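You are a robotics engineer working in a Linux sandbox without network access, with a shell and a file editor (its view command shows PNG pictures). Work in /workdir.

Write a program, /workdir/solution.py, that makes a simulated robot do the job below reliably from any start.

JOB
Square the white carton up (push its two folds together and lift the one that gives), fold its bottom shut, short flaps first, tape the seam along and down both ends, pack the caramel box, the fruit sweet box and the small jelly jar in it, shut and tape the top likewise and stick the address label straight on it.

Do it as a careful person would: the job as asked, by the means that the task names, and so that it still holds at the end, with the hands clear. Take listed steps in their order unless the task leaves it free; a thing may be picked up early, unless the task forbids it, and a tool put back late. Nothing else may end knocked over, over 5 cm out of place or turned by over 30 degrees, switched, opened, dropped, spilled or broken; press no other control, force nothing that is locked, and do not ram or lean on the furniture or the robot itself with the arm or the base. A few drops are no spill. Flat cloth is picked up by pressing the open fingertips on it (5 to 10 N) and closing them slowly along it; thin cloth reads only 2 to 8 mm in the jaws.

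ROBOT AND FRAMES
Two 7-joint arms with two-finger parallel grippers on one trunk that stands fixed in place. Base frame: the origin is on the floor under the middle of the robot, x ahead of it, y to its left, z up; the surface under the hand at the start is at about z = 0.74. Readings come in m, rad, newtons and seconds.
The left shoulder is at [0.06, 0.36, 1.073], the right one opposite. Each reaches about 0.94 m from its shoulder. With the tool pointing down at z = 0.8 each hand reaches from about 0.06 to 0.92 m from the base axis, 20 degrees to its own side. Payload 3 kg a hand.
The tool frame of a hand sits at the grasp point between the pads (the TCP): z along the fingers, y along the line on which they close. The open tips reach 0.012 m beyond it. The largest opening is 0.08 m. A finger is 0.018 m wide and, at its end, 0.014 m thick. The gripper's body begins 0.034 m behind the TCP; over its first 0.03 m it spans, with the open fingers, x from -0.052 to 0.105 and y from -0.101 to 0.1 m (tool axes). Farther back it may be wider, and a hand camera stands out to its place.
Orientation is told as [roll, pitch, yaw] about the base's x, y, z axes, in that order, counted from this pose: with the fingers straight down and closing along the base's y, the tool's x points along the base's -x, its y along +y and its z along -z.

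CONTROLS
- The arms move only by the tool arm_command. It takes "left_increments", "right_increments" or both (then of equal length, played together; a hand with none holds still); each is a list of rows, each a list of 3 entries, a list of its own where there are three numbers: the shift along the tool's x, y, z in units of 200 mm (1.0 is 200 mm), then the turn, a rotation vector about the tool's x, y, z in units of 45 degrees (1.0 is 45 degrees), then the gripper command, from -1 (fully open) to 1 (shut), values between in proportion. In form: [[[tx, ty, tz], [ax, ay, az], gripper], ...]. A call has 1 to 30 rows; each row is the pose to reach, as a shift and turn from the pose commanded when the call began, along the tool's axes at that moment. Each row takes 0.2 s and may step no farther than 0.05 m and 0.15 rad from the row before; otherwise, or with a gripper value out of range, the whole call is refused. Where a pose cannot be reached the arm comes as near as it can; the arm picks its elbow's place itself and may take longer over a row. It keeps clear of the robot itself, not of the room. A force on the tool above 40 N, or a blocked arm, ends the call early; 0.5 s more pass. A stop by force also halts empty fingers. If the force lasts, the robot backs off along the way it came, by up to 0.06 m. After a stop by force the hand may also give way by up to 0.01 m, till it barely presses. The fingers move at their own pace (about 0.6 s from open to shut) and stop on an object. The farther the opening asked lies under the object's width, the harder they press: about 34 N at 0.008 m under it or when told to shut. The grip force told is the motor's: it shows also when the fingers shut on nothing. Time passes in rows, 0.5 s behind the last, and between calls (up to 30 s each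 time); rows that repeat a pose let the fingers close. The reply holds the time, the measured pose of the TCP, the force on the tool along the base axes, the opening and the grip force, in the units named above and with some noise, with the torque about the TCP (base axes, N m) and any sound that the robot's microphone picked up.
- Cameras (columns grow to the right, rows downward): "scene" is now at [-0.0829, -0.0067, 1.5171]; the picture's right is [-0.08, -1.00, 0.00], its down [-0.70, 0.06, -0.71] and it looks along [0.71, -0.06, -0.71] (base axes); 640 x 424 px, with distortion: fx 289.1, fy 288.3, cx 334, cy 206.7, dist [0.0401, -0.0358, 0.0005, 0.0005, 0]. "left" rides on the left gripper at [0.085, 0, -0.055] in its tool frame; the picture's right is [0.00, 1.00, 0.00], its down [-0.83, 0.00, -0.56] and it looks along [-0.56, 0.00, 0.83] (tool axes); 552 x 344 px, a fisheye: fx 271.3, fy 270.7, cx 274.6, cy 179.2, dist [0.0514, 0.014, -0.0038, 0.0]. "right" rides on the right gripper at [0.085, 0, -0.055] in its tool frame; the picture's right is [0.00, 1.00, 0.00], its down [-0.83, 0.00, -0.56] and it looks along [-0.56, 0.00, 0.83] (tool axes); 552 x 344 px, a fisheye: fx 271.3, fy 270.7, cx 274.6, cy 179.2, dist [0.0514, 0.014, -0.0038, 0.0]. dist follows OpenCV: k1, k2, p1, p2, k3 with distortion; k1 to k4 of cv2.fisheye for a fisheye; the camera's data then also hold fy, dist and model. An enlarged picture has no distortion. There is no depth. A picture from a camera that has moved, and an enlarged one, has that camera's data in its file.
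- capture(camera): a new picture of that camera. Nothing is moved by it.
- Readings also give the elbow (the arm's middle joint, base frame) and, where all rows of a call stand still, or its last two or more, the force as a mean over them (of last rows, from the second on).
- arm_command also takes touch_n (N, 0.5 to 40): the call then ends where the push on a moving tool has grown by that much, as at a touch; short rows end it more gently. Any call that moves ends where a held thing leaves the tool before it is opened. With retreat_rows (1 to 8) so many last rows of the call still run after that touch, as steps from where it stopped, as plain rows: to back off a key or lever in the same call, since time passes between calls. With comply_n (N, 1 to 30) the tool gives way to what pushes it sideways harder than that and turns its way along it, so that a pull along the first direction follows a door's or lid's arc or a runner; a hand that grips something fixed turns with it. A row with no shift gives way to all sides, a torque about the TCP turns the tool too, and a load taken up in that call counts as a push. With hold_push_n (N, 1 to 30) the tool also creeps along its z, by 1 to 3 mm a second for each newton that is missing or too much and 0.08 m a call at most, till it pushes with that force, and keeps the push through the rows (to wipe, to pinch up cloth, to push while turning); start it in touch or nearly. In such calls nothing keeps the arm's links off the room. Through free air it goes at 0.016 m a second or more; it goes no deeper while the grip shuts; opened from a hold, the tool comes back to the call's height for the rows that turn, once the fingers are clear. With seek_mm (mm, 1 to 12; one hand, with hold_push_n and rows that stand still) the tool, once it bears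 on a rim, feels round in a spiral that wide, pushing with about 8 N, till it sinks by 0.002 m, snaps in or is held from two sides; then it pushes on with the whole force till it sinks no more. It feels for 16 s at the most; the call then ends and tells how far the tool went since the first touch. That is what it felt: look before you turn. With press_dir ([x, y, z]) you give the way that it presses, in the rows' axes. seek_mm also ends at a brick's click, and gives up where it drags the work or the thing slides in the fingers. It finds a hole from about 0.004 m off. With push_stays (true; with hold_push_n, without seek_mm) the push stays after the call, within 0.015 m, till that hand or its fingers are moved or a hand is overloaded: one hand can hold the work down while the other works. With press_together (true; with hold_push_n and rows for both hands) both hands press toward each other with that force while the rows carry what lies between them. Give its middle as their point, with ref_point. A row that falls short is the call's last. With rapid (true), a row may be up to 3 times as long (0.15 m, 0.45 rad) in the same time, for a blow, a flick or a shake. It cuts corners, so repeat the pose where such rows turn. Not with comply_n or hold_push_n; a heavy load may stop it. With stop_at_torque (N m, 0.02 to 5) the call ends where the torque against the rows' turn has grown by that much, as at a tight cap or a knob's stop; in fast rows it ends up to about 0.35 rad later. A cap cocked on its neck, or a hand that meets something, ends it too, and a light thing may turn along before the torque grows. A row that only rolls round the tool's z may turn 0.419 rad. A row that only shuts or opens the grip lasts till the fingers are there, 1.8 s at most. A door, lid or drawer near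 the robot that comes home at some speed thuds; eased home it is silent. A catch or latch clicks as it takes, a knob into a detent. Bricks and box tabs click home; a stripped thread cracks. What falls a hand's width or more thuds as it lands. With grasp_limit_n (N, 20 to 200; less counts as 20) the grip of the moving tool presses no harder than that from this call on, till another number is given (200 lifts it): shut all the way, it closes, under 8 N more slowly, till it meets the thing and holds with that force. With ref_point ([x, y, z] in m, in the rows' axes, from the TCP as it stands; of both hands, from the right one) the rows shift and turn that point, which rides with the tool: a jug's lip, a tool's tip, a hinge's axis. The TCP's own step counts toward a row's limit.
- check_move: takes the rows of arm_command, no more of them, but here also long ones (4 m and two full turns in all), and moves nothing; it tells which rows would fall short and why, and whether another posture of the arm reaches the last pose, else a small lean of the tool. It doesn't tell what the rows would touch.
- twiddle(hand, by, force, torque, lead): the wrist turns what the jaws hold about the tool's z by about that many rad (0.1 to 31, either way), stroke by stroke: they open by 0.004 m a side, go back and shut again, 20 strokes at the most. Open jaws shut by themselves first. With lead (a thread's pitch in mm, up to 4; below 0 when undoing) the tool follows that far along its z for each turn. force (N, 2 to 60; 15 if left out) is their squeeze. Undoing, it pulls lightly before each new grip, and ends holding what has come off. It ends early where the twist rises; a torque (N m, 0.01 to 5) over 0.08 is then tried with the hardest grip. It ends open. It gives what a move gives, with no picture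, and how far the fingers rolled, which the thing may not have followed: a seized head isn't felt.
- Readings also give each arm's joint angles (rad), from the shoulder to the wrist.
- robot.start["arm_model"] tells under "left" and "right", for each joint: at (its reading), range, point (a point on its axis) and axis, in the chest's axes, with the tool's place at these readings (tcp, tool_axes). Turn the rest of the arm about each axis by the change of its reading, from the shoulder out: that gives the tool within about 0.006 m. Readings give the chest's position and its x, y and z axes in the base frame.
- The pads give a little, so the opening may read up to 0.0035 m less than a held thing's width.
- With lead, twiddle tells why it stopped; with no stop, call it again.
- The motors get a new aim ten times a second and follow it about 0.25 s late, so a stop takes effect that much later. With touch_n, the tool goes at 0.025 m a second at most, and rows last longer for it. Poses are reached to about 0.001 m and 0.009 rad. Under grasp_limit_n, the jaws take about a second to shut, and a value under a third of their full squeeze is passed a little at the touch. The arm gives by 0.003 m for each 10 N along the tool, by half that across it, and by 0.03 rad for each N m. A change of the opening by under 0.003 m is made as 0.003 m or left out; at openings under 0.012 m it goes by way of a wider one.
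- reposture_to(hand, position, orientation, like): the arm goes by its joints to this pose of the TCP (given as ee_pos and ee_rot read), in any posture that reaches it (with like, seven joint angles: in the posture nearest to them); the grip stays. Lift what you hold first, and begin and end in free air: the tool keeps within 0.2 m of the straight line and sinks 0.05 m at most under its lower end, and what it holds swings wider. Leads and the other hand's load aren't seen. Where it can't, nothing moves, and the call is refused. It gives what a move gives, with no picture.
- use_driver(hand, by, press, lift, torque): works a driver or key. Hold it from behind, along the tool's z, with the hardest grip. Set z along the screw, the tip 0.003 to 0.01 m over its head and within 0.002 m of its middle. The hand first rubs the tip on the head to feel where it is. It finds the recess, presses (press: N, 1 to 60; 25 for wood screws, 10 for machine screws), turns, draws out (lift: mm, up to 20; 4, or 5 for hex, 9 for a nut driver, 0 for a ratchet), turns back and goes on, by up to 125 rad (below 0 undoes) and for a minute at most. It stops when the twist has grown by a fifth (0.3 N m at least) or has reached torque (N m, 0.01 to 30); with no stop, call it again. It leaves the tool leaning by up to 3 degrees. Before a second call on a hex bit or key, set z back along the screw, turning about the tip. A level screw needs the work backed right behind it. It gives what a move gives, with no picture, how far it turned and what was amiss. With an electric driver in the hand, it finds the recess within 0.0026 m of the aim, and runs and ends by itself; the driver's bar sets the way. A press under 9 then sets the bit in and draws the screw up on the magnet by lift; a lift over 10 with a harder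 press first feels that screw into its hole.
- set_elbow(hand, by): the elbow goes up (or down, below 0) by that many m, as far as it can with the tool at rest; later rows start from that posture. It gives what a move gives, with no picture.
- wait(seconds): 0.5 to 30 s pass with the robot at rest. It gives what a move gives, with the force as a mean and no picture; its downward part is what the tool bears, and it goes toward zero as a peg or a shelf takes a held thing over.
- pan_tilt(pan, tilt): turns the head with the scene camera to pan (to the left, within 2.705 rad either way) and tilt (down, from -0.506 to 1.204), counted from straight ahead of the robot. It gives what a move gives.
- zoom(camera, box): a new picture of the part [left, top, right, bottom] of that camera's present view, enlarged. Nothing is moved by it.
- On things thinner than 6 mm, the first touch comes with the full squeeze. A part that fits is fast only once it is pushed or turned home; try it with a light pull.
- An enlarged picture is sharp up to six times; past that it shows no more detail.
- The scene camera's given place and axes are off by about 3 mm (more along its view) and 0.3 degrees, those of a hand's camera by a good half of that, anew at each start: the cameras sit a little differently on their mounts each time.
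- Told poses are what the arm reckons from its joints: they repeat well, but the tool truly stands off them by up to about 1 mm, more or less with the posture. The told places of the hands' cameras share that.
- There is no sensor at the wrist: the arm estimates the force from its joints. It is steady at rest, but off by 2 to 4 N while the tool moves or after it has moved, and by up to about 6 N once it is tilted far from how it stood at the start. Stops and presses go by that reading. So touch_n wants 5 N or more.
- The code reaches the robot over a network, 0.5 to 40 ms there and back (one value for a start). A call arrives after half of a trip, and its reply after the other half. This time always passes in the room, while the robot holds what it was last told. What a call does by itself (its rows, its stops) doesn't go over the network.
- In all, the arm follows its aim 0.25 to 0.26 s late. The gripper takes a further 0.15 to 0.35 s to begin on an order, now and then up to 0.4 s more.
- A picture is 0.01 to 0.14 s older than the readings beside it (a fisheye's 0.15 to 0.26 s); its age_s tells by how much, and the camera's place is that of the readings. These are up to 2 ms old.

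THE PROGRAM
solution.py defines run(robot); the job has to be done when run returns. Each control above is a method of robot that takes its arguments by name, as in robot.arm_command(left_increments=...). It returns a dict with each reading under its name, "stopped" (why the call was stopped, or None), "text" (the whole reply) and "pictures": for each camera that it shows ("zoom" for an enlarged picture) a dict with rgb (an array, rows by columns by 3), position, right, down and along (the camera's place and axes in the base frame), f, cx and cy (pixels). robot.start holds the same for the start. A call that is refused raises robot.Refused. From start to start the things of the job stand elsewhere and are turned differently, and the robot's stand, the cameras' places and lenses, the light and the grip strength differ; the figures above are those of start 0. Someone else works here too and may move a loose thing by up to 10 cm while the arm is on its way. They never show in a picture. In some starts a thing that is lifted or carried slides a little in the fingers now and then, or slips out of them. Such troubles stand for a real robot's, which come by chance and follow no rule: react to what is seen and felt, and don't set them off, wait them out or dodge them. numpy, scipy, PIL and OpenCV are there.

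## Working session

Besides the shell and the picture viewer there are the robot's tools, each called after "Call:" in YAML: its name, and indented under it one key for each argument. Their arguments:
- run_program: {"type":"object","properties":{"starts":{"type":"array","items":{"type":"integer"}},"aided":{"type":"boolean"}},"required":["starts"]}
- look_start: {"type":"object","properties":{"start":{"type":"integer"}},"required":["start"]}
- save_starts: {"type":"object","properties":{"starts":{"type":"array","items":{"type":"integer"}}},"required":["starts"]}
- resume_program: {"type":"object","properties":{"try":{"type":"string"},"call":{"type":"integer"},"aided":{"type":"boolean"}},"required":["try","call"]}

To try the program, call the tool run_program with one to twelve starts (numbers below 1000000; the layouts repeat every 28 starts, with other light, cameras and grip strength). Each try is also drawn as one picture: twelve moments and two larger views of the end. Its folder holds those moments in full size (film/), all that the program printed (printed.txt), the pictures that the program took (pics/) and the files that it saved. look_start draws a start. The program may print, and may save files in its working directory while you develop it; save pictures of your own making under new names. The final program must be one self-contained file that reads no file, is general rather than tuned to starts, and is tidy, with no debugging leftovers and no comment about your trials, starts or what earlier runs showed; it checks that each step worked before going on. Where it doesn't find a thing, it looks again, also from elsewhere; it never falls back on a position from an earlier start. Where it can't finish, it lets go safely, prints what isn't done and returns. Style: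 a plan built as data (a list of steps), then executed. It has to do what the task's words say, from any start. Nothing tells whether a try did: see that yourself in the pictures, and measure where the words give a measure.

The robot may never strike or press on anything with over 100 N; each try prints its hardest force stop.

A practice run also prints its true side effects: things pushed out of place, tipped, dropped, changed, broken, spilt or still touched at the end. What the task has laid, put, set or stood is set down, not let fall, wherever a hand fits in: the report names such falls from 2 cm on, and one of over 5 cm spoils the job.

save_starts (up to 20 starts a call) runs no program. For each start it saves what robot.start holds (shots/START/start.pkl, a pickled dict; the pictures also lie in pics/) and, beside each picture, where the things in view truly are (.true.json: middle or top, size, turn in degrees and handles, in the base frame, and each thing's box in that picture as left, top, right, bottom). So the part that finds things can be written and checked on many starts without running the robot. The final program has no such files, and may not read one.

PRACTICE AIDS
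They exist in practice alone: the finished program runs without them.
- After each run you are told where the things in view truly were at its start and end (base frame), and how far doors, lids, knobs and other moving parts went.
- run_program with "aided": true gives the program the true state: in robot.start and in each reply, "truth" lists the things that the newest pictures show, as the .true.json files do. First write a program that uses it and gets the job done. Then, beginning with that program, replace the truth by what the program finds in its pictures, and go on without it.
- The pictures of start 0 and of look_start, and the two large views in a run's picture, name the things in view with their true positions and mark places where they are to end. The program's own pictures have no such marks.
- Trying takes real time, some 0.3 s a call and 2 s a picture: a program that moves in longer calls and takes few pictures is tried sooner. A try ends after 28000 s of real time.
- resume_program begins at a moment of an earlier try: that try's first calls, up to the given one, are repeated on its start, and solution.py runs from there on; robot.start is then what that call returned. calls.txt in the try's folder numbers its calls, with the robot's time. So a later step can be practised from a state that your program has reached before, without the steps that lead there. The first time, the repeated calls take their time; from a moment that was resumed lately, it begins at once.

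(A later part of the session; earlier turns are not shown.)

```bash
cd /workdir && head -c 29000 src/g_steps.py
```

```text
# ---------------------------------------------------------------- the steps

SETTING_TIME = 20    # seconds for which a crease is held so that it springs back less
FIRM = 14    # the downward push, in N, that keeps the lying carton from sliding while it is bent


# Where the flat carton is clear of the gun, where it is opened and where it then stands;
# where the gun lay, where it can be gripped, where it waits and whether that is elsewhere; balls that fill the room for the work.
Layout = namedtuple('Layout', 'clear flat bench home berth parking aside needed')


def footprint(place, x, y):
    """Points just over the table that fill these ranges."""
    return plane(placed([block(x, y, (0.01, 0.01))], laid(*place))[0], 0.02).reshape(-1, 3)


def survey(job):
    job.search(*list(THINGS)[1:])


def gun_blocks(place):
    return placed(THINGS['tape gun'].blocks, laid(*place))


def gun_fits(rig, place, margin=0.014):
    """Whether the gun can lie at this place with room for the hand round its handle."""
    pose, grip = laid(*place), laid(*place) @ GUN_GRIP
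    balls = np.vstack([[(*GUN_GRIP.at(*ball[:3]), ball[3] + margin) for ball in HAND_BALLS], GUN_BALLS])
    return ((rig.gaps(pose.all(balls), ['table', 'tape gun']) > balls[:, 3]).all()
            and (distance(rig.room['table'], pose.all(GUN_BALLS) - Z * 0.2) < -0.04).all()
            and bool(rig.imagine(['tape gun'], carried(GUN_BALLS, GUN_GRIP)).ways('right', [[above(grip), grip, grip + 0.01 * X]], ['arm', 'table'])))


def gun_berth(rig, near, reach=0.1, yaws=(0,)):
    """The nearest place at which the gun fits."""
    for shift in sorted(product(steps(-reach, reach, 0.01), steps(-reach, reach, 0.01), yaws), key=lambda shift: norm(shift / vec(1, 1, 150))):
        if gun_fits(rig, near + shift):
            return near + shift
    raise Unreachable('there is no room to grip the tape gun')


def swept(rig, **ways):
    """The balls that the arms sweep low over the table along these ways."""
    balls = np.vstack([np.c_[middles.reshape(-1, 3), np.tile(radii, len(middles))]
                       for hand, way in ways.items() for middles, radii in [rig.balls(hand, way.track, way.opening)]])
    return balls[balls[:, 2] - balls[:, 3] < TABLE + 0.08]


def rehearse(rig, place):
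    """How awkward the work is with the carton at this place, and the room that the arms need before it is packed."""
    gun, stages = carried(GUN_BALLS, GUN_GRIP), []
    for height in (BOTTOM_UP, UPRIGHT):
        bare, half, shut = (Carton(place, height, *flaps) for flaps in ((0, 0), (90, 0), (90, 90)))
        legs = tape_legs(shut, GUN_GRIP)
        if height == BOTTOM_UP:
            stages += [(shut, [], flip_paths(shut))]
        else:
            stages += [(bare, [], {'left': [packing_path(bare, name, BERTHS[name].grip)], 'right': [[rest('right')]]}) for name in GOODS]
        stages += [(shut, gun, {'left': [path[1:] for path in steady_paths(shut)], 'right': [sum(legs, [])]}),
                   (shut, gun, {'left': [straddle_path(shut)], 'right': [sum(legs[:3], [])]}),
                   (half, [], long_flap_paths(half)), (bare, [], short_flap_paths(bare))]
    cost, needed = 0, []
    for carton, load, paths in stages:
        trial = rig.imagine(['tape gun'] if load else [], load, carton=carton.blocks())
        pairs = trial.pairs(paths, ['carton'])
        if not pairs:
            return np.inf, None
        cost += pairs[0].cost
        if carton.height == BOTTOM_UP:
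            needed.append(swept(trial, left=pairs[0].left, right=pairs[0].right))
    return cost, np.vstack(needed)


def cheapest(options):
    return min(options, key=lambda option: option[0], default=(np.inf, None, None))


def choose_bench(rig, table, berth):
    """The best of the likely places for the standing carton: how awkward it is, the room that it needs, and the place."""
    benches = [vec(*table.at(depth - 0.373, y, 0)[:2], yaw)
               for depth, y, yaw in product((0.105, 0.125, 0.145), steps(-0.4, 0.4, 0.025), (-49, -53, -57, -61))]
    benches.sort(key=lambda place: norm((place - (0.57, 0.35 * place[0] - 0.165, -56)) / (0.08, 0.06, 8)))
    free = (place for place in benches if place[1] < min(0.12, 0.8 * place[0] - 0.37)
            and rig.gaps(footprint(place, (-0.13, 0.13), (-0.09, 0.09)), ['table']).min() > 0.04
            and ('tape gun' not in rig.room or gun_fits(rig.imagine(carton=Carton(place - 0.015 * Y, BOTTOM_UP).blocks()), berth)))
    rated, found = ((*rehearse(rig, place), place) for place in islice(free, 40)), []
    for option in (option for option in rated if option[0] < np.inf):
        found.append(option)
        if cheapest(found)[0] < 9.4 + 0.4 * len(found):
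            break
    return cheapest(found)


def flat_area(place):
    return footprint(place, FOLDS, (-0.14, 0.14))


def flat_places(rig, table, lying):
    """Places to which the flat carton can be slid from where it lies, the nearest first."""
    places = [vec(*table.at(depth - 0.373, y, 0)[:2], lying[2] + swing)
              for depth, y, swing in product(steps(0.105, 0.245, 0.02), steps(-0.1, 0.36, 0.015), (0, -10, -20))]
    least = min(0.012, rig.gaps(flat_area(lying), ['table']).min()) - 0.004
    for place in sorted([lying, *places], key=lambda place: norm((place - lying) / (1, 1, 100))):
        if all(rig.gaps(flat_area(passed), ['table']).min() > least for passed in np.linspace(place, lying, 10)):
            yield place


def choose_flat(rig, table, lying, bench):
    """The best of the near places for opening the carton: how awkward it is, the room that it needs, and the place."""
    def rated():
        free = (place for place in flat_places(rig, table, lying)
                if rig.hand_gap('right', opening_paths(laid(*place))['right'][0], ['table']) > 0.025)
        for place in islice(free, 0, None, 2):
            for pair in rig.pairs(opening_paths(laid(*place)))[:1]:
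                for cost, hand, way in stand_up_ways(rig, laid(*place), 90, bench)[:1]:
                    yield (pair.cost + cost + 8 * norm((place - lying) / (1, 1, 100)),
                           np.vstack([swept(rig, left=pair.left), swept(rig, **{hand: way})]), place)

    return cheapest(islice(rated(), 6))


def lay_out(job, aside):
    """The places for the work, with the gun left near its own place or set aside, and how awkward they are."""
    table, lying, home = laid(*job.places['table']), job.places['flat carton'], job.places['tape gun']
    rig = job.rig.imagine([*GOODS, 'flat carton', 'tape gun'])

    def with_gun(place):
        return rig.imagine(**{'tape gun': gun_blocks(place)})

    clear, berth = lying, gun_berth(rig, home)
    cost, needed, bench = choose_bench(rig if aside else with_gun(berth), table, berth)
    if bench is None:
        return np.inf, None
    parking = berth
    if aside:
        work = (placed([block((-0.2, 0.28), (-0.11, 0.11), (0, 0.3))], laid(*bench))
                + placed([block((-0.3, 0.3), (-0.05, 0.5), (0, 0.02))], laid(*home)))
        parking = gun_berth(rig.imagine(work=work), berth, 0.4, (0, 40, -40, 80))
        clear = next((place for place in flat_places(with_gun(home), table, lying)
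                      if distance(gun_blocks(berth), flat_area(place)).min() > 0.025), lying)
    further, more, flat = choose_flat(with_gun(parking if aside else home), table, clear, bench)
    job.log('benches', round(cost, 1), round(further, 1))
    if flat is None:
        return np.inf, None
    points = np.vstack([*map(flat_area, (lying, (lying + flat) / 2, clear, flat)), footprint(bench, (-0.24, 0.2), (-0.12, 0.12))])
    return cost + further + 2 * aside, Layout(clear, flat, bench, home, berth, parking, aside,
                                              np.vstack([needed, more, np.insert(points, 3, 0, axis=1)]))


def plan_places(job):
    options = [lay_out(job, False)]
    if options[0][0] > 16:
        options.append(lay_out(job, True))
    job.layout = cheapest(options)[1]
    if job.layout is None:
        raise Failed('there is no place where both arms can work on the carton')
    job.log('places', job.layoutlog())


def stand_up_ways(rig, flat, angle, bench):
    """The best way of each hand that can stand the carton up, the better one first."""
    return sorted((way.cost, hand, way) for hand in HANDS
                  for way in rig.ways(hand, stand_up_paths(flat, angle, bench, hand), ['arm', 'carton'], 0.1)[:1])


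def lies_free(job, name, place, margin):
    """Whether one of the goods at this place is so far from the room needed for the work."""
    needed = job.layout.needed
    return (distance(placed(goods_blocks(name), laid(*place)), needed[:, :3]) > needed[:, 3] + margin).all()


def shift_goods(job, name, suits):
    """Moves one of the goods to a free spot that suits: if possible one from which it can be packed."""
    rig, table, (length, width, _) = job.rig, laid(*job.places['table']), GOODS[name] / 2

    def remoteness(spot):
        beyond = norm(spot[:2] - (SHOULDER * FLIP['left'])[:2]) - (0.84 if name == JAR else 0.755)
        return (beyond > 0) * (1 + 10 * beyond + abs(spot[2]) / 45) + norm((spot - table.at(0 if name == JAR else -0.4, 0.8, 0))[:2])

    spots = [vec(*table.at(x, y, 0)[:2], heading(table.R[:, 0]) + yaw)
             for x, y, yaw in product(steps(-0.31, 0.1, 0.025), steps(0.1, 0.64, 0.025), (0, 45, -45, 90))]
    spots = list(islice((spot for spot in sorted(spots, key=remoteness) if suits(spot)
                         and rig.gaps(footprint(spot, (-length, length), (-width, width)), ['table', name]).min() > 0.05), 0, 60, 5))
    job.log('spots', name, len(spots), spots[:1])
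    if not spots:
        raise Failed('there is no room to set the %s aside' % name)
    if 'left' not in job.held:
        slants = product((-22, 22, 45), [0]) if name == JAR else product((0, 22, -22, 45), (0, 12, -12))
        grips = [goods_grip(name, pitch, roll, offset, play)
                 for pitch, roll in sorted(slants, key=lambda s: abs(s[0]) + 4 * abs(s[1])) for play in (0.02, 0.01)
                 for offset in ((0,) if name == JAR else (0, 0.025, -0.025))]
        job.take('left', name, grips, 0.02, (0,) if name == JAR else (0, 28, -28))
    job.put('left', [spot + (0, 0, spin) for spot in spots for spin in range(0, 360, LOADS[name].period)])


def packable(rig, name, place):
    """Whether one of the goods can be taken from this place with the grip that it is packed with."""
    grips = [laid(*(place + Z * spin)) @ BERTHS[name].grip for spin in range(0, 360, LOADS[name].period)]
    return bool(rig.ways('left', [[above(grip), grip, grip + 0.01 * X] for grip in grips], ['arm', name], 1))


def clear_goods(job):
    """Sets aside the goods that lie in the way or could not be packed from where they lie."""
    for name in (JAR, CARAMEL, FRUIT):
        later = job.rig.imagine(['flat carton'], carton=Carton(job.layout.bench, UPRIGHT).blocks())
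        if not (name in later.room and lies_free(job, name, job.places[name], 0.02) and packable(later, name, job.places[name])):
            shift_goods(job, name, lambda spot: lies_free(job, name, spot, 0.03))


def slide_carton(job, goal=None):
    if 'tube' not in job.places:
        job.rig.park('right')
        job.slide('left', 'flat carton', job.layout.flat if goal is None else goal, (0.085, 0, 0.012), 7)


def overbend(job, hand, hand_at):
    """Bends the lying carton on from square, lets the creases set, and eases it back.

    The hand runs ahead of the wall's arc, so that it drags the carton a little and cannot slide off its edge.
    """
    rig, angles = job.rig, steps(90, 134, 1.2)
    shift = rig.pose(hand).p - hand_at(90).p + 0.025 * unit(hand_at(91).p - hand_at(89).p)
    path = [hand_at(a) + shift for a in angles]
    job.log('alone')
    rig.move(hand, path[0], step=0.004)
    job.log('ahead')
    for _ in range(4):
        if angles[rig.progress(hand, path)] < 130:
            rig.play({hand: path[rig.progress(hand, path) + 1:]}, touch_n=12)
            job.log('bent', angles[rig.progress(hand, path)], (rig.pose(hand).p - path[rig.progress(hand, path)].p)[2])
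    rig.robot.wait(seconds=SETTING_TIME)
    angle = angles[rig.progress(hand, path)]
    rig.play({hand: rig.fitted(hand, [hand_at(a) + shift + Z * 0.0002 * (angle - a) for a in steps(angle, 82, 1.2)], Z)})
    job.log('eased')
    job.rise(hand, 0.03)


def raise_fold(job, flat, angle):
    """Pushes the folds together and lifts the right one, from this angle of the short walls to far past square."""
    rig, u = job.rig, flat.R[:, 0]
    rig.move_both({hand: paths[0][1] + Z * 0.002 for hand, paths in opening_paths(flat, angle).items()}, 0.005, touch_n=12)
    job.lower('left', backstop(flat, angle), 0.004, 6)
    rig.move('right', lifted_fold(flat, angle) + u * 0.012, step=0.004, touch_n=12)
    rig.move('right', lifted_fold(flat, angle) - u * 0.025, step=0.002, touch_n=8)
    flat = flat + u * ((rig.pose('left').at(-TIP_HALF, 0, TIP) - flat.p) @ u + LONG)

    def arc(first, last, size):
        return [lifted_fold(flat, max(a, angle)) for a in steps(first, last, size)]

    def check(at, least, most):
        job.log('arc', at, (rig.pose('right').p - lifted_fold(flat, max(at, angle)).p) @ flat.R)
        if not least < (lifted_fold(flat, max(at, angle)).p - rig.pose('right').p) @ u < most:
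            raise Failed('the fold does not rise')

    for first, last in ((1, FLAT), (FLAT, 4), (4, 7), (7, 18)):
        if last >= angle:
            rig.press('right', arc(first, last, (last - first) / 8), -u, 19 + 3 * job.tries)
            check(last, -0.004, 0.025)
    rig.play({'right': [pose - u * 0.003 for pose in arc(19, 45, 1.6)]}, touch_n=12)
    check(45, -0.015, 0.015)
    job.note_tube(*place_of(flat), 90)
    left = rig.pose('left')
    rig.move('left', left.turned(backstop(flat, 90).R @ left.R.T, left.at(TIP_HALF, 0, TIP)) + Z * 0.001)
    rig.play({'right': arc(46, 78, 1.6)})
    rig.press('right', arc(78, 87, 0.5), -Z, FIRM)
    job.log('arc', 87, (rig.pose('right').p - lifted_fold(flat, 87).p) @ flat.R)
    left = rig.pose('left')
    rig.move('left', *(left - u * out + Z * up for out, up in ((0.006, 0), (0.013, 0), (0.03, 0.002), (0.07, 0.1), (0.2, 0.15))))
    overbend(job, 'right', lambda a: lifted_fold(flat, a))


def open_carton(job):
    if 'tube' in job.places:
        return
    rig = job.rig
    rig.approach_both(opening_paths(laid(*job.places['flat carton'])), ['flat carton'])
    place, share = fit([rig.view(hand) for hand in HANDS], lambda *at: THINGS['flat carton'].outline.moved(laid(*at)),
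                       job.places['flat carton'], vec(0.01, 0.01, 2), 0.016)
    job.log('find', 'flat carton', place, 0, share)
    if share < 0.3:
        raise Failed('the flat carton is no longer where it was')
    del rig.room['flat carton']
    job.note_tube(*place, 45)
    raise_fold(job, laid(*place), FLAT)


def sight_tube(job):
    """Measures where the opened carton lies and how far it is open."""
    rig, guess = job.rig, job.places['tube'][:3]
    views = job.look_at(laid(*guess).at(0, 0, 0.12), HANDS)

    def best(guesses):
        return max((fit(views, lying_tube, values, vec(0.02, 0.02, 8, 10), 0.03) for values in guesses), key=lambda found: found[1])

    values, share = best([*guess, angle] for angle in (90, 75))
    if share < 0.6:
        values, share = best([values, *([*hunt(views[0], lying_tube, [*guess, angle]), angle] for angle in (90, 70, 50, 30, 15, 4))])
    job.log('tube', values, share)
    if share < 0.4:
        raise Failed('the carton is not to be seen')
    job.note_tube(*values)
    return laid(*values[:3]), values[3]


def push_back(job, flat, by):
    """Pushes the half open carton to the right by its left fold."""
    rig, u = job.rig, flat.R[:, 0]
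    start = backstop(flat, FLAT).jaws(0.08) + Z * 0.002
    path = [start + Z * 0.1, start, start + u * by, start + u * (by - 0.02) + Z * 0.1]
    rig.park('right')
    rig.approach('left', [[pose + Z * 0.004 for pose in path]], ['carton', 'pushed'])
    rig.move('left', *path, step=0.005, touch_n=12)
    job.note_tube(*place_of(flat + u * by), job.places['tube'][3])


def bend_from_above(job, flat, angle):
    """Bends the nearly square carton on with one hand on its upper wall."""
    rig, turns = job.rig, (0, 180, -30, 150, 30, 210)
    hand, index = rig.approach_either([[on_tube(flat, angle, toward) + Z * 0.03, *(on_tube(flat, a, toward) for a in steps(angle, 140, 10))]
                                       for toward in turns], ['carton'], 0.05)
    job.lower(hand, on_tube(flat, angle, turns[index]), 0.002, 5)
    rig.press(hand, [on_tube(flat, max(a, angle), turns[index]) for a in steps(angle - 12, 90, 1)], -Z, FIRM)
    overbend(job, hand, lambda a: on_tube(flat, a, turns[index]))


def square_carton(job):
    for least in (87, 86, 85, 83, 80):
        flat, angle = sight_tube(job)
        astray = (laid(*job.layout.flat).p - flat.p) @ flat.R[:, 0]
        if angle > least - 3 * job.tries:
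            return
        if angle < 4:
            del job.places['tube'], job.rig.room['carton']
            job.note('flat carton', place_of(flat))
            raise Failed('the carton is still flat')
        if angle > 78:
            bend_from_above(job, flat, angle)
        elif astray > 0.03:
            push_back(job, flat, astray + 0.01)
        else:
            job.rig.approach_both(opening_paths(flat, angle), ['carton'])
            raise_fold(job, flat, angle)
    raise Failed('the carton does not stay square')


def stand_carton_up(job):
    rig = job.rig
    flat, angle = laid(*job.places['tube'][:3]), job.places['tube'][3]
    ways = stand_up_ways(rig, flat, angle, job.layout.bench)
    if not ways:
        raise Failed('no arm can stand the carton up')
    hand = ways[0][1]
    paths = stand_up_paths(flat, angle, job.layout.bench, hand)
    rig.park(other(hand))
    before, pinch, *carry, down = paths[rig.approach(hand, paths, ['carton'], 0.1)]
    rig.move(hand, pinch, step=0.01)
    rig.jaws(hand, 0, grasp_limit_n=20)
    job.log('pinch', hand, rig.width(hand))
    if not 0.001 < rig.width(hand) < 0.008:
        rig.jaws(hand, pinch.opening)
        rig.move(hand, before)
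        raise Failed('the flap is not in the fingers')
    if rig.move(hand, *carry, step=0.012) or rig.width(hand) < 0.001:
        rig.jaws(hand, pinch.opening)
        raise Failed('the carton has slipped out of the hand')
    job.log('carried', rig.width(hand))
    job.lower(hand, down, 0.006, 5)
    job.log('down')
    rig.jaws(hand, 0.03)
    job.rise(hand, 0.06)
    job.bench, job.carton = job.layout.bench, Carton(job.layout.bench, BOTTOM_UP)
    job.note_carton()


def fold_short_flaps(job):
    rig = job.rig
    paths, carton = job.close_in(short_flap_paths), job.carton
    if not rig.play({hand: between(path[:-2], 0.006) for hand, path in paths.items()}, touch_n=18):
        rig.play({hand: between(path[-3:], 0.001) for hand, path in paths.items()}, touch_n=8)
    angle = 5 * min(rig.progress(hand, path) for hand, path in paths.items()) - 5
    job.log('folded', angle)
    rig.robot.wait(seconds=SETTING_TIME)
    rig.retrace(paths, 26)
    rig.move_both({hand: rig.pose(hand) + carton.u * SIDE[hand] * 0.07 * (angle > 90) + Z * 0.02 for hand in HANDS})
    job.note_carton(short=min(92, 0.6 * angle))
    if angle < 138:
        raise Failed('the short flaps catch on something')


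def fold_long_flaps(job):
    rig = job.rig
    paths, carton = job.close_in(long_flap_paths), job.carton
    rig.play({hand: between(path, 0.006) for hand, path in paths.items()}, touch_n=18)
    angle = 5 * min(rig.progress(hand, path) for hand, path in paths.items()) - 5
    job.log('folded', angle)
    rig.retrace(paths, 14)
    if angle < 60:
        raise Failed('the long flaps catch on the short ones')
    rig.move_both({hand: rig.pose(hand) - carton.w * SIDE[hand] * 0.03 + Z * 0.04 for hand in HANDS})
    job.note_carton(long=45)


def slide_gun(job, goal):
    job.rig.park('left')
    if norm((goal - job.places['tape gun'])[:2]) > 0.012:
        job.slide('right', 'tape gun', goal, GUN_HUB, 10)


def take_gun(job):
    if 'right' in job.held:
        return
    job.rig.park('left')
    if not gun_fits(job.rig, job.places['tape gun'], 0.014 if job.tries else 0.007):
        with suppress(Unreachable):
            slide_gun(job, gun_berth(job.rig, job.places['tape gun']))
    job.take('right', 'tape gun', [GUN_GRIP])


def carry_gun(job, goal):
    take_gun(job)
    job.put('right', [goal])


def park_gun(job):
    if job.layout.aside:
        slide_carton(job, job.layout.clear)
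        carry_gun(job, job.layout.parking)


def hold_down(job, path, force):
    rig = job.rig
    rig.move('left', path[-1] + Z * 0.004, step=0.004, touch_n=force)
    rig.press('left', [rig.pose('left')] * 5, -Z, force, push_stays=True)


def bear(job, aimed, pose, way, face):
    """Presses the roller this way on a face that should pass through the point; tells how much deeper the face lies."""
    rig, depth, shut = job.rig, 0, job.rig.width('right')
    for _ in range(6):
        goal = pose + way * depth
        rig.play({'right': between([aimed, goal], 0.003) + [goal]}, aimed)
        roller = (rig.pose('right') @ job.held['right'][1].inverse()).at(*GUN_ROLLER)
        found = (roller - face) @ way + ROLLER
        found -= max(0, rig.width('right') - shut) * norm(np.cross(roller - rig.pose('right').p, way)) / PAD
        job.log('bear', found, job.gunlog())
        if found < depth + 0.002:
            return goal, found
        aimed, depth = goal, found
    raise Failed('the roller does not find the carton')


def roll(job, aimed, leg, shift):
    path = between([aimed, *(pose + shift for pose in leg)], 0.005)
    if job.rig.play({'right': path}, aimed, touch_n=20):
        raise Failed('the tape gun is caught')
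    return path[-1]


def change_hold(job, ahead):
    """Moves the left hand from the seam to where the right arm does not meet it on the path ahead."""
    rig, paths = job.rig, steady_paths(job.carton)
    job.rise('left', 0.05)
    theirs = rig.balls('right', follow('right', between([rig.pose('right'), *ahead]), rig.joints('right')[None])[0][0, ::2])
    rated = [(way.cost + crowding(apart(*theirs, *rig.balls('left', way.track[-1:], way.opening))), way)
             for way in rig.ways('left', paths, ['carton'])]
    for cost, way in sorted(rated, key=lambda option: option[0])[:24:2]:
        if cost < np.inf and rig.travel('left', way):
            rig.jaws('left', way.opening)
            job.log('steady', way.index, round(cost, 1), apart(*theirs, *rig.balls('left', follow('left', paths[way.index], rig.joints('left')[None])[0][0, -1:])).min())
            return hold_down(job, paths[way.index], 25)
    raise Failed('the left hand finds no hold')


def check_gun(job):
    """Sees how far the gun has slid along its handle, and sets it down if that is too far to work with."""
    rig = job.rig
    job.check_hold('right')
    view, gun = rig.view('right'), rig.pose('right') @ GUN_GRIP.inverse()
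    (slid, _), share = max((fit([view], lambda x, z: THINGS['tape gun'].outline.moved(gun + gun.R @ (x, 0, z)), (guess, 0), vec(0.01, 0.005))
                            for guess in steps(-0.008, 0.04, 0.008)), key=lambda found: found[1])
    job.log('in hand', slid, share)
    job.hold('right', 'tape gun', GUN_GRIP - X * (slid if share > 0.45 else 0.05))
    if share < 0.45 or slid > 0.012:
        rig.park('left')
        job.put('right', [job.layout.parking, job.places['tape gun']], 0.12)
        raise Failed('the tape gun has slid in the fingers')


def poise_gun(job, tilt):
    """Takes the gun to where the tape begins; gives the last tilt, this one or a greater, that the arms have room for."""
    rig, carton = job.rig, job.carton
    rig.park('left')
    shut = rig.imagine([], rig.load['right'], carton=carton.changed(long=90).blocks())
    holds = [path[1:] for path in steady_paths(carton)]
    options = [(last, shut.pairs({'left': holds, 'right': [sum(tape_legs(carton, GUN_GRIP, last), [])]}, ['carton'])) for last in steps(tilt, 34, 8)]
    _, last, pairs = cheapest((pairs[0].cost + 0.15 * last, last, pairs) for last, pairs in options if pairs)
    if not pairs or not any(rig.travel('right', way) for way in {pair.right.cost: pair.right for pair in pairs}.values()):
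        raise Failed('the arms find no way to tape the carton')
    job.log('poised', round(last), round(pairs[0].cost, 1))
    return last


def tape_seam(job):
    rig = job.rig
    job.sight(['left'])
    carton, u, weak = job.carton, job.carton.u, ramp(rig.reading['right_grasp_force'], 34, 22)
    last = poise_gun(job, 26 - 14 * weak)
    check_gun(job)
    legs = tape_legs(carton, job.held['right'][1], last, 0.002 + 0.007 * weak + 0.002 * job.tries)
    rig.approach('left', [straddle_path(carton)], ['carton'])
    job.confirm([rig.view('left'), rig.view('scene')])
    hold_down(job, straddle_path(carton), 18)
    job.note_carton(long=90)
    job.log('held', job.gunlog())
    if rig.move('right', *legs[0], step=0.005, touch_n=12) and rig.progress('right', legs[0]) < 2:
        raise Failed('the tape gun meets something beside the carton')
    aimed, along = bear(job, rig.pose('right'), legs[1][0], -u, carton.at(LONG + CARD, 0, 0))
    shift = -u * along
    aimed = roll(job, aimed, legs[1], shift)
    aimed, down = bear(job, aimed, legs[2][0] + shift, -Z, carton.at(0, 0, 0))
    shift = shift - Z * down
    roll(job, aimed, legs[2], shift)
    change_hold(job, sum(legs[3:], []))
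    aimed = roll(job, rig.pose('right'), legs[3], shift)
    aimed, along = bear(job, aimed, legs[4][0] + shift, u, carton.at(-LONG - CARD, 0, 0) + shift)
    roll(job, aimed, legs[4], shift + u * along)
    rig.move('right', *legs[5], step=0.004)
    job.rise('left', 0.05)


def put_gun(job):
    job.rig.park('left')
    if 'right' in job.held:
        job.put('right', [job.layout.parking, job.places['tape gun']])


def shift_parcel(job):
    """Pushes the taped carton to the left if it stands where the gun belongs."""
    left = laid(*job.places['table']).R[:, 1]
    by = next((by for by in steps(0, 0.3, 0.02)
               if gun_fits(job.rig.imagine(carton=job.carton.changed(place=job.carton.place + left * by).blocks()), job.layout.berth)), 0)
    if by:
        job.log('benches', 'parcel', round(by, 2))
        job.bench = job.carton.place + left * (by + 0.04)
        job.sight()


def fetch_gun(job):
    if job.layout.aside:
        carry_gun(job, job.layout.berth)


def return_gun(job):
    slide_gun(job, job.layout.home)


def taped(view, carton, line):
    """Whether brown tape shows at each of these points of the seam."""
    brown = tint(view.colours(np.array(line)[:, None] + vec(-0.055, -0.012, 0.012, 0.055)[:, None] * carton.w), 0, 2)
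    return brown[:, 1:3].min(1) - brown[:, ::3].max(1) > 0.3


def check_tape(job):
    job.sight()
    rig, carton = job.rig, job.carton
    for hand in HANDS:
        out = SIDE[hand] * carton.u
        end = carton.pose.p + out * LONG
        rig.approach(hand, [[Pose(end + o * 0.12 + Z * 0.12, leaning(o, 12, o), 0.08)] for a in (0, 25, -25, 45, -45) for o in [turn(Z, a) @ out]],
                     dislike=0.1)
        line = [end - out * along for along in steps(0.01, LONG, 0.01)] + [end + out * CARD - Z * down for down in steps(0.012, 0.04, 0.007)]
        if not taped(rig.view(hand), carton, line).all():
            raise Failed('the tape does not cover the seam and both ends')


def flip_carton(job):
    if job.carton.height == UPRIGHT:
        return
    rig = job.rig
    paths, carton = job.close_in(flip_paths), job.carton
    rig.move_both({hand: paths[hand][1] + carton.u * SIDE[hand] * 0.006 for hand in HANDS}, 0.006)
    rig.move_both({hand: paths[hand][1] for hand in HANDS}, 0.001, touch_n=8)
    rig.play({hand: [rig.pose(hand)] * 10 for hand in HANDS}, hold_push_n=14, press_together=True)
    rig.play({hand: rig.fitted(hand, paths[hand][1:-6], carton.u) for hand in HANDS}, hold_push_n=14, press_together=True)
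    job.log('low')
    rig.play({hand: rig.fitted(hand, paths[hand][-7:-1], carton.u) for hand in HANDS}, hold_push_n=14, press_together=True, touch_n=10)
    job.log('down')
    rig.move_both({hand: paths[hand][-1] for hand in HANDS}, 0.002)
    job.log('free')
    job.note_carton(height=UPRIGHT, short=0, long=0)


def check_upright(job):
    views = job.sight()
    shut = job.carton.changed(height=BOTTOM_UP)
    if taped(views[0], shut, [shut.at(along, 0, 0) for along in steps(-0.1, 0.1, 0.02)]).mean() > 0.7:
        job.note_carton(height=BOTTOM_UP, short=90, long=90)
        raise Failed('the carton still stands bottom up')


def pack(job, name):
    rig = job.rig
    if 'left' not in job.held:
        if not packable(rig, name, job.places[name]):
            shift_goods(job, name, lambda spot: norm((spot - job.carton.place)[:2]) > 0.3)
        job.take('left', name, [BE
```

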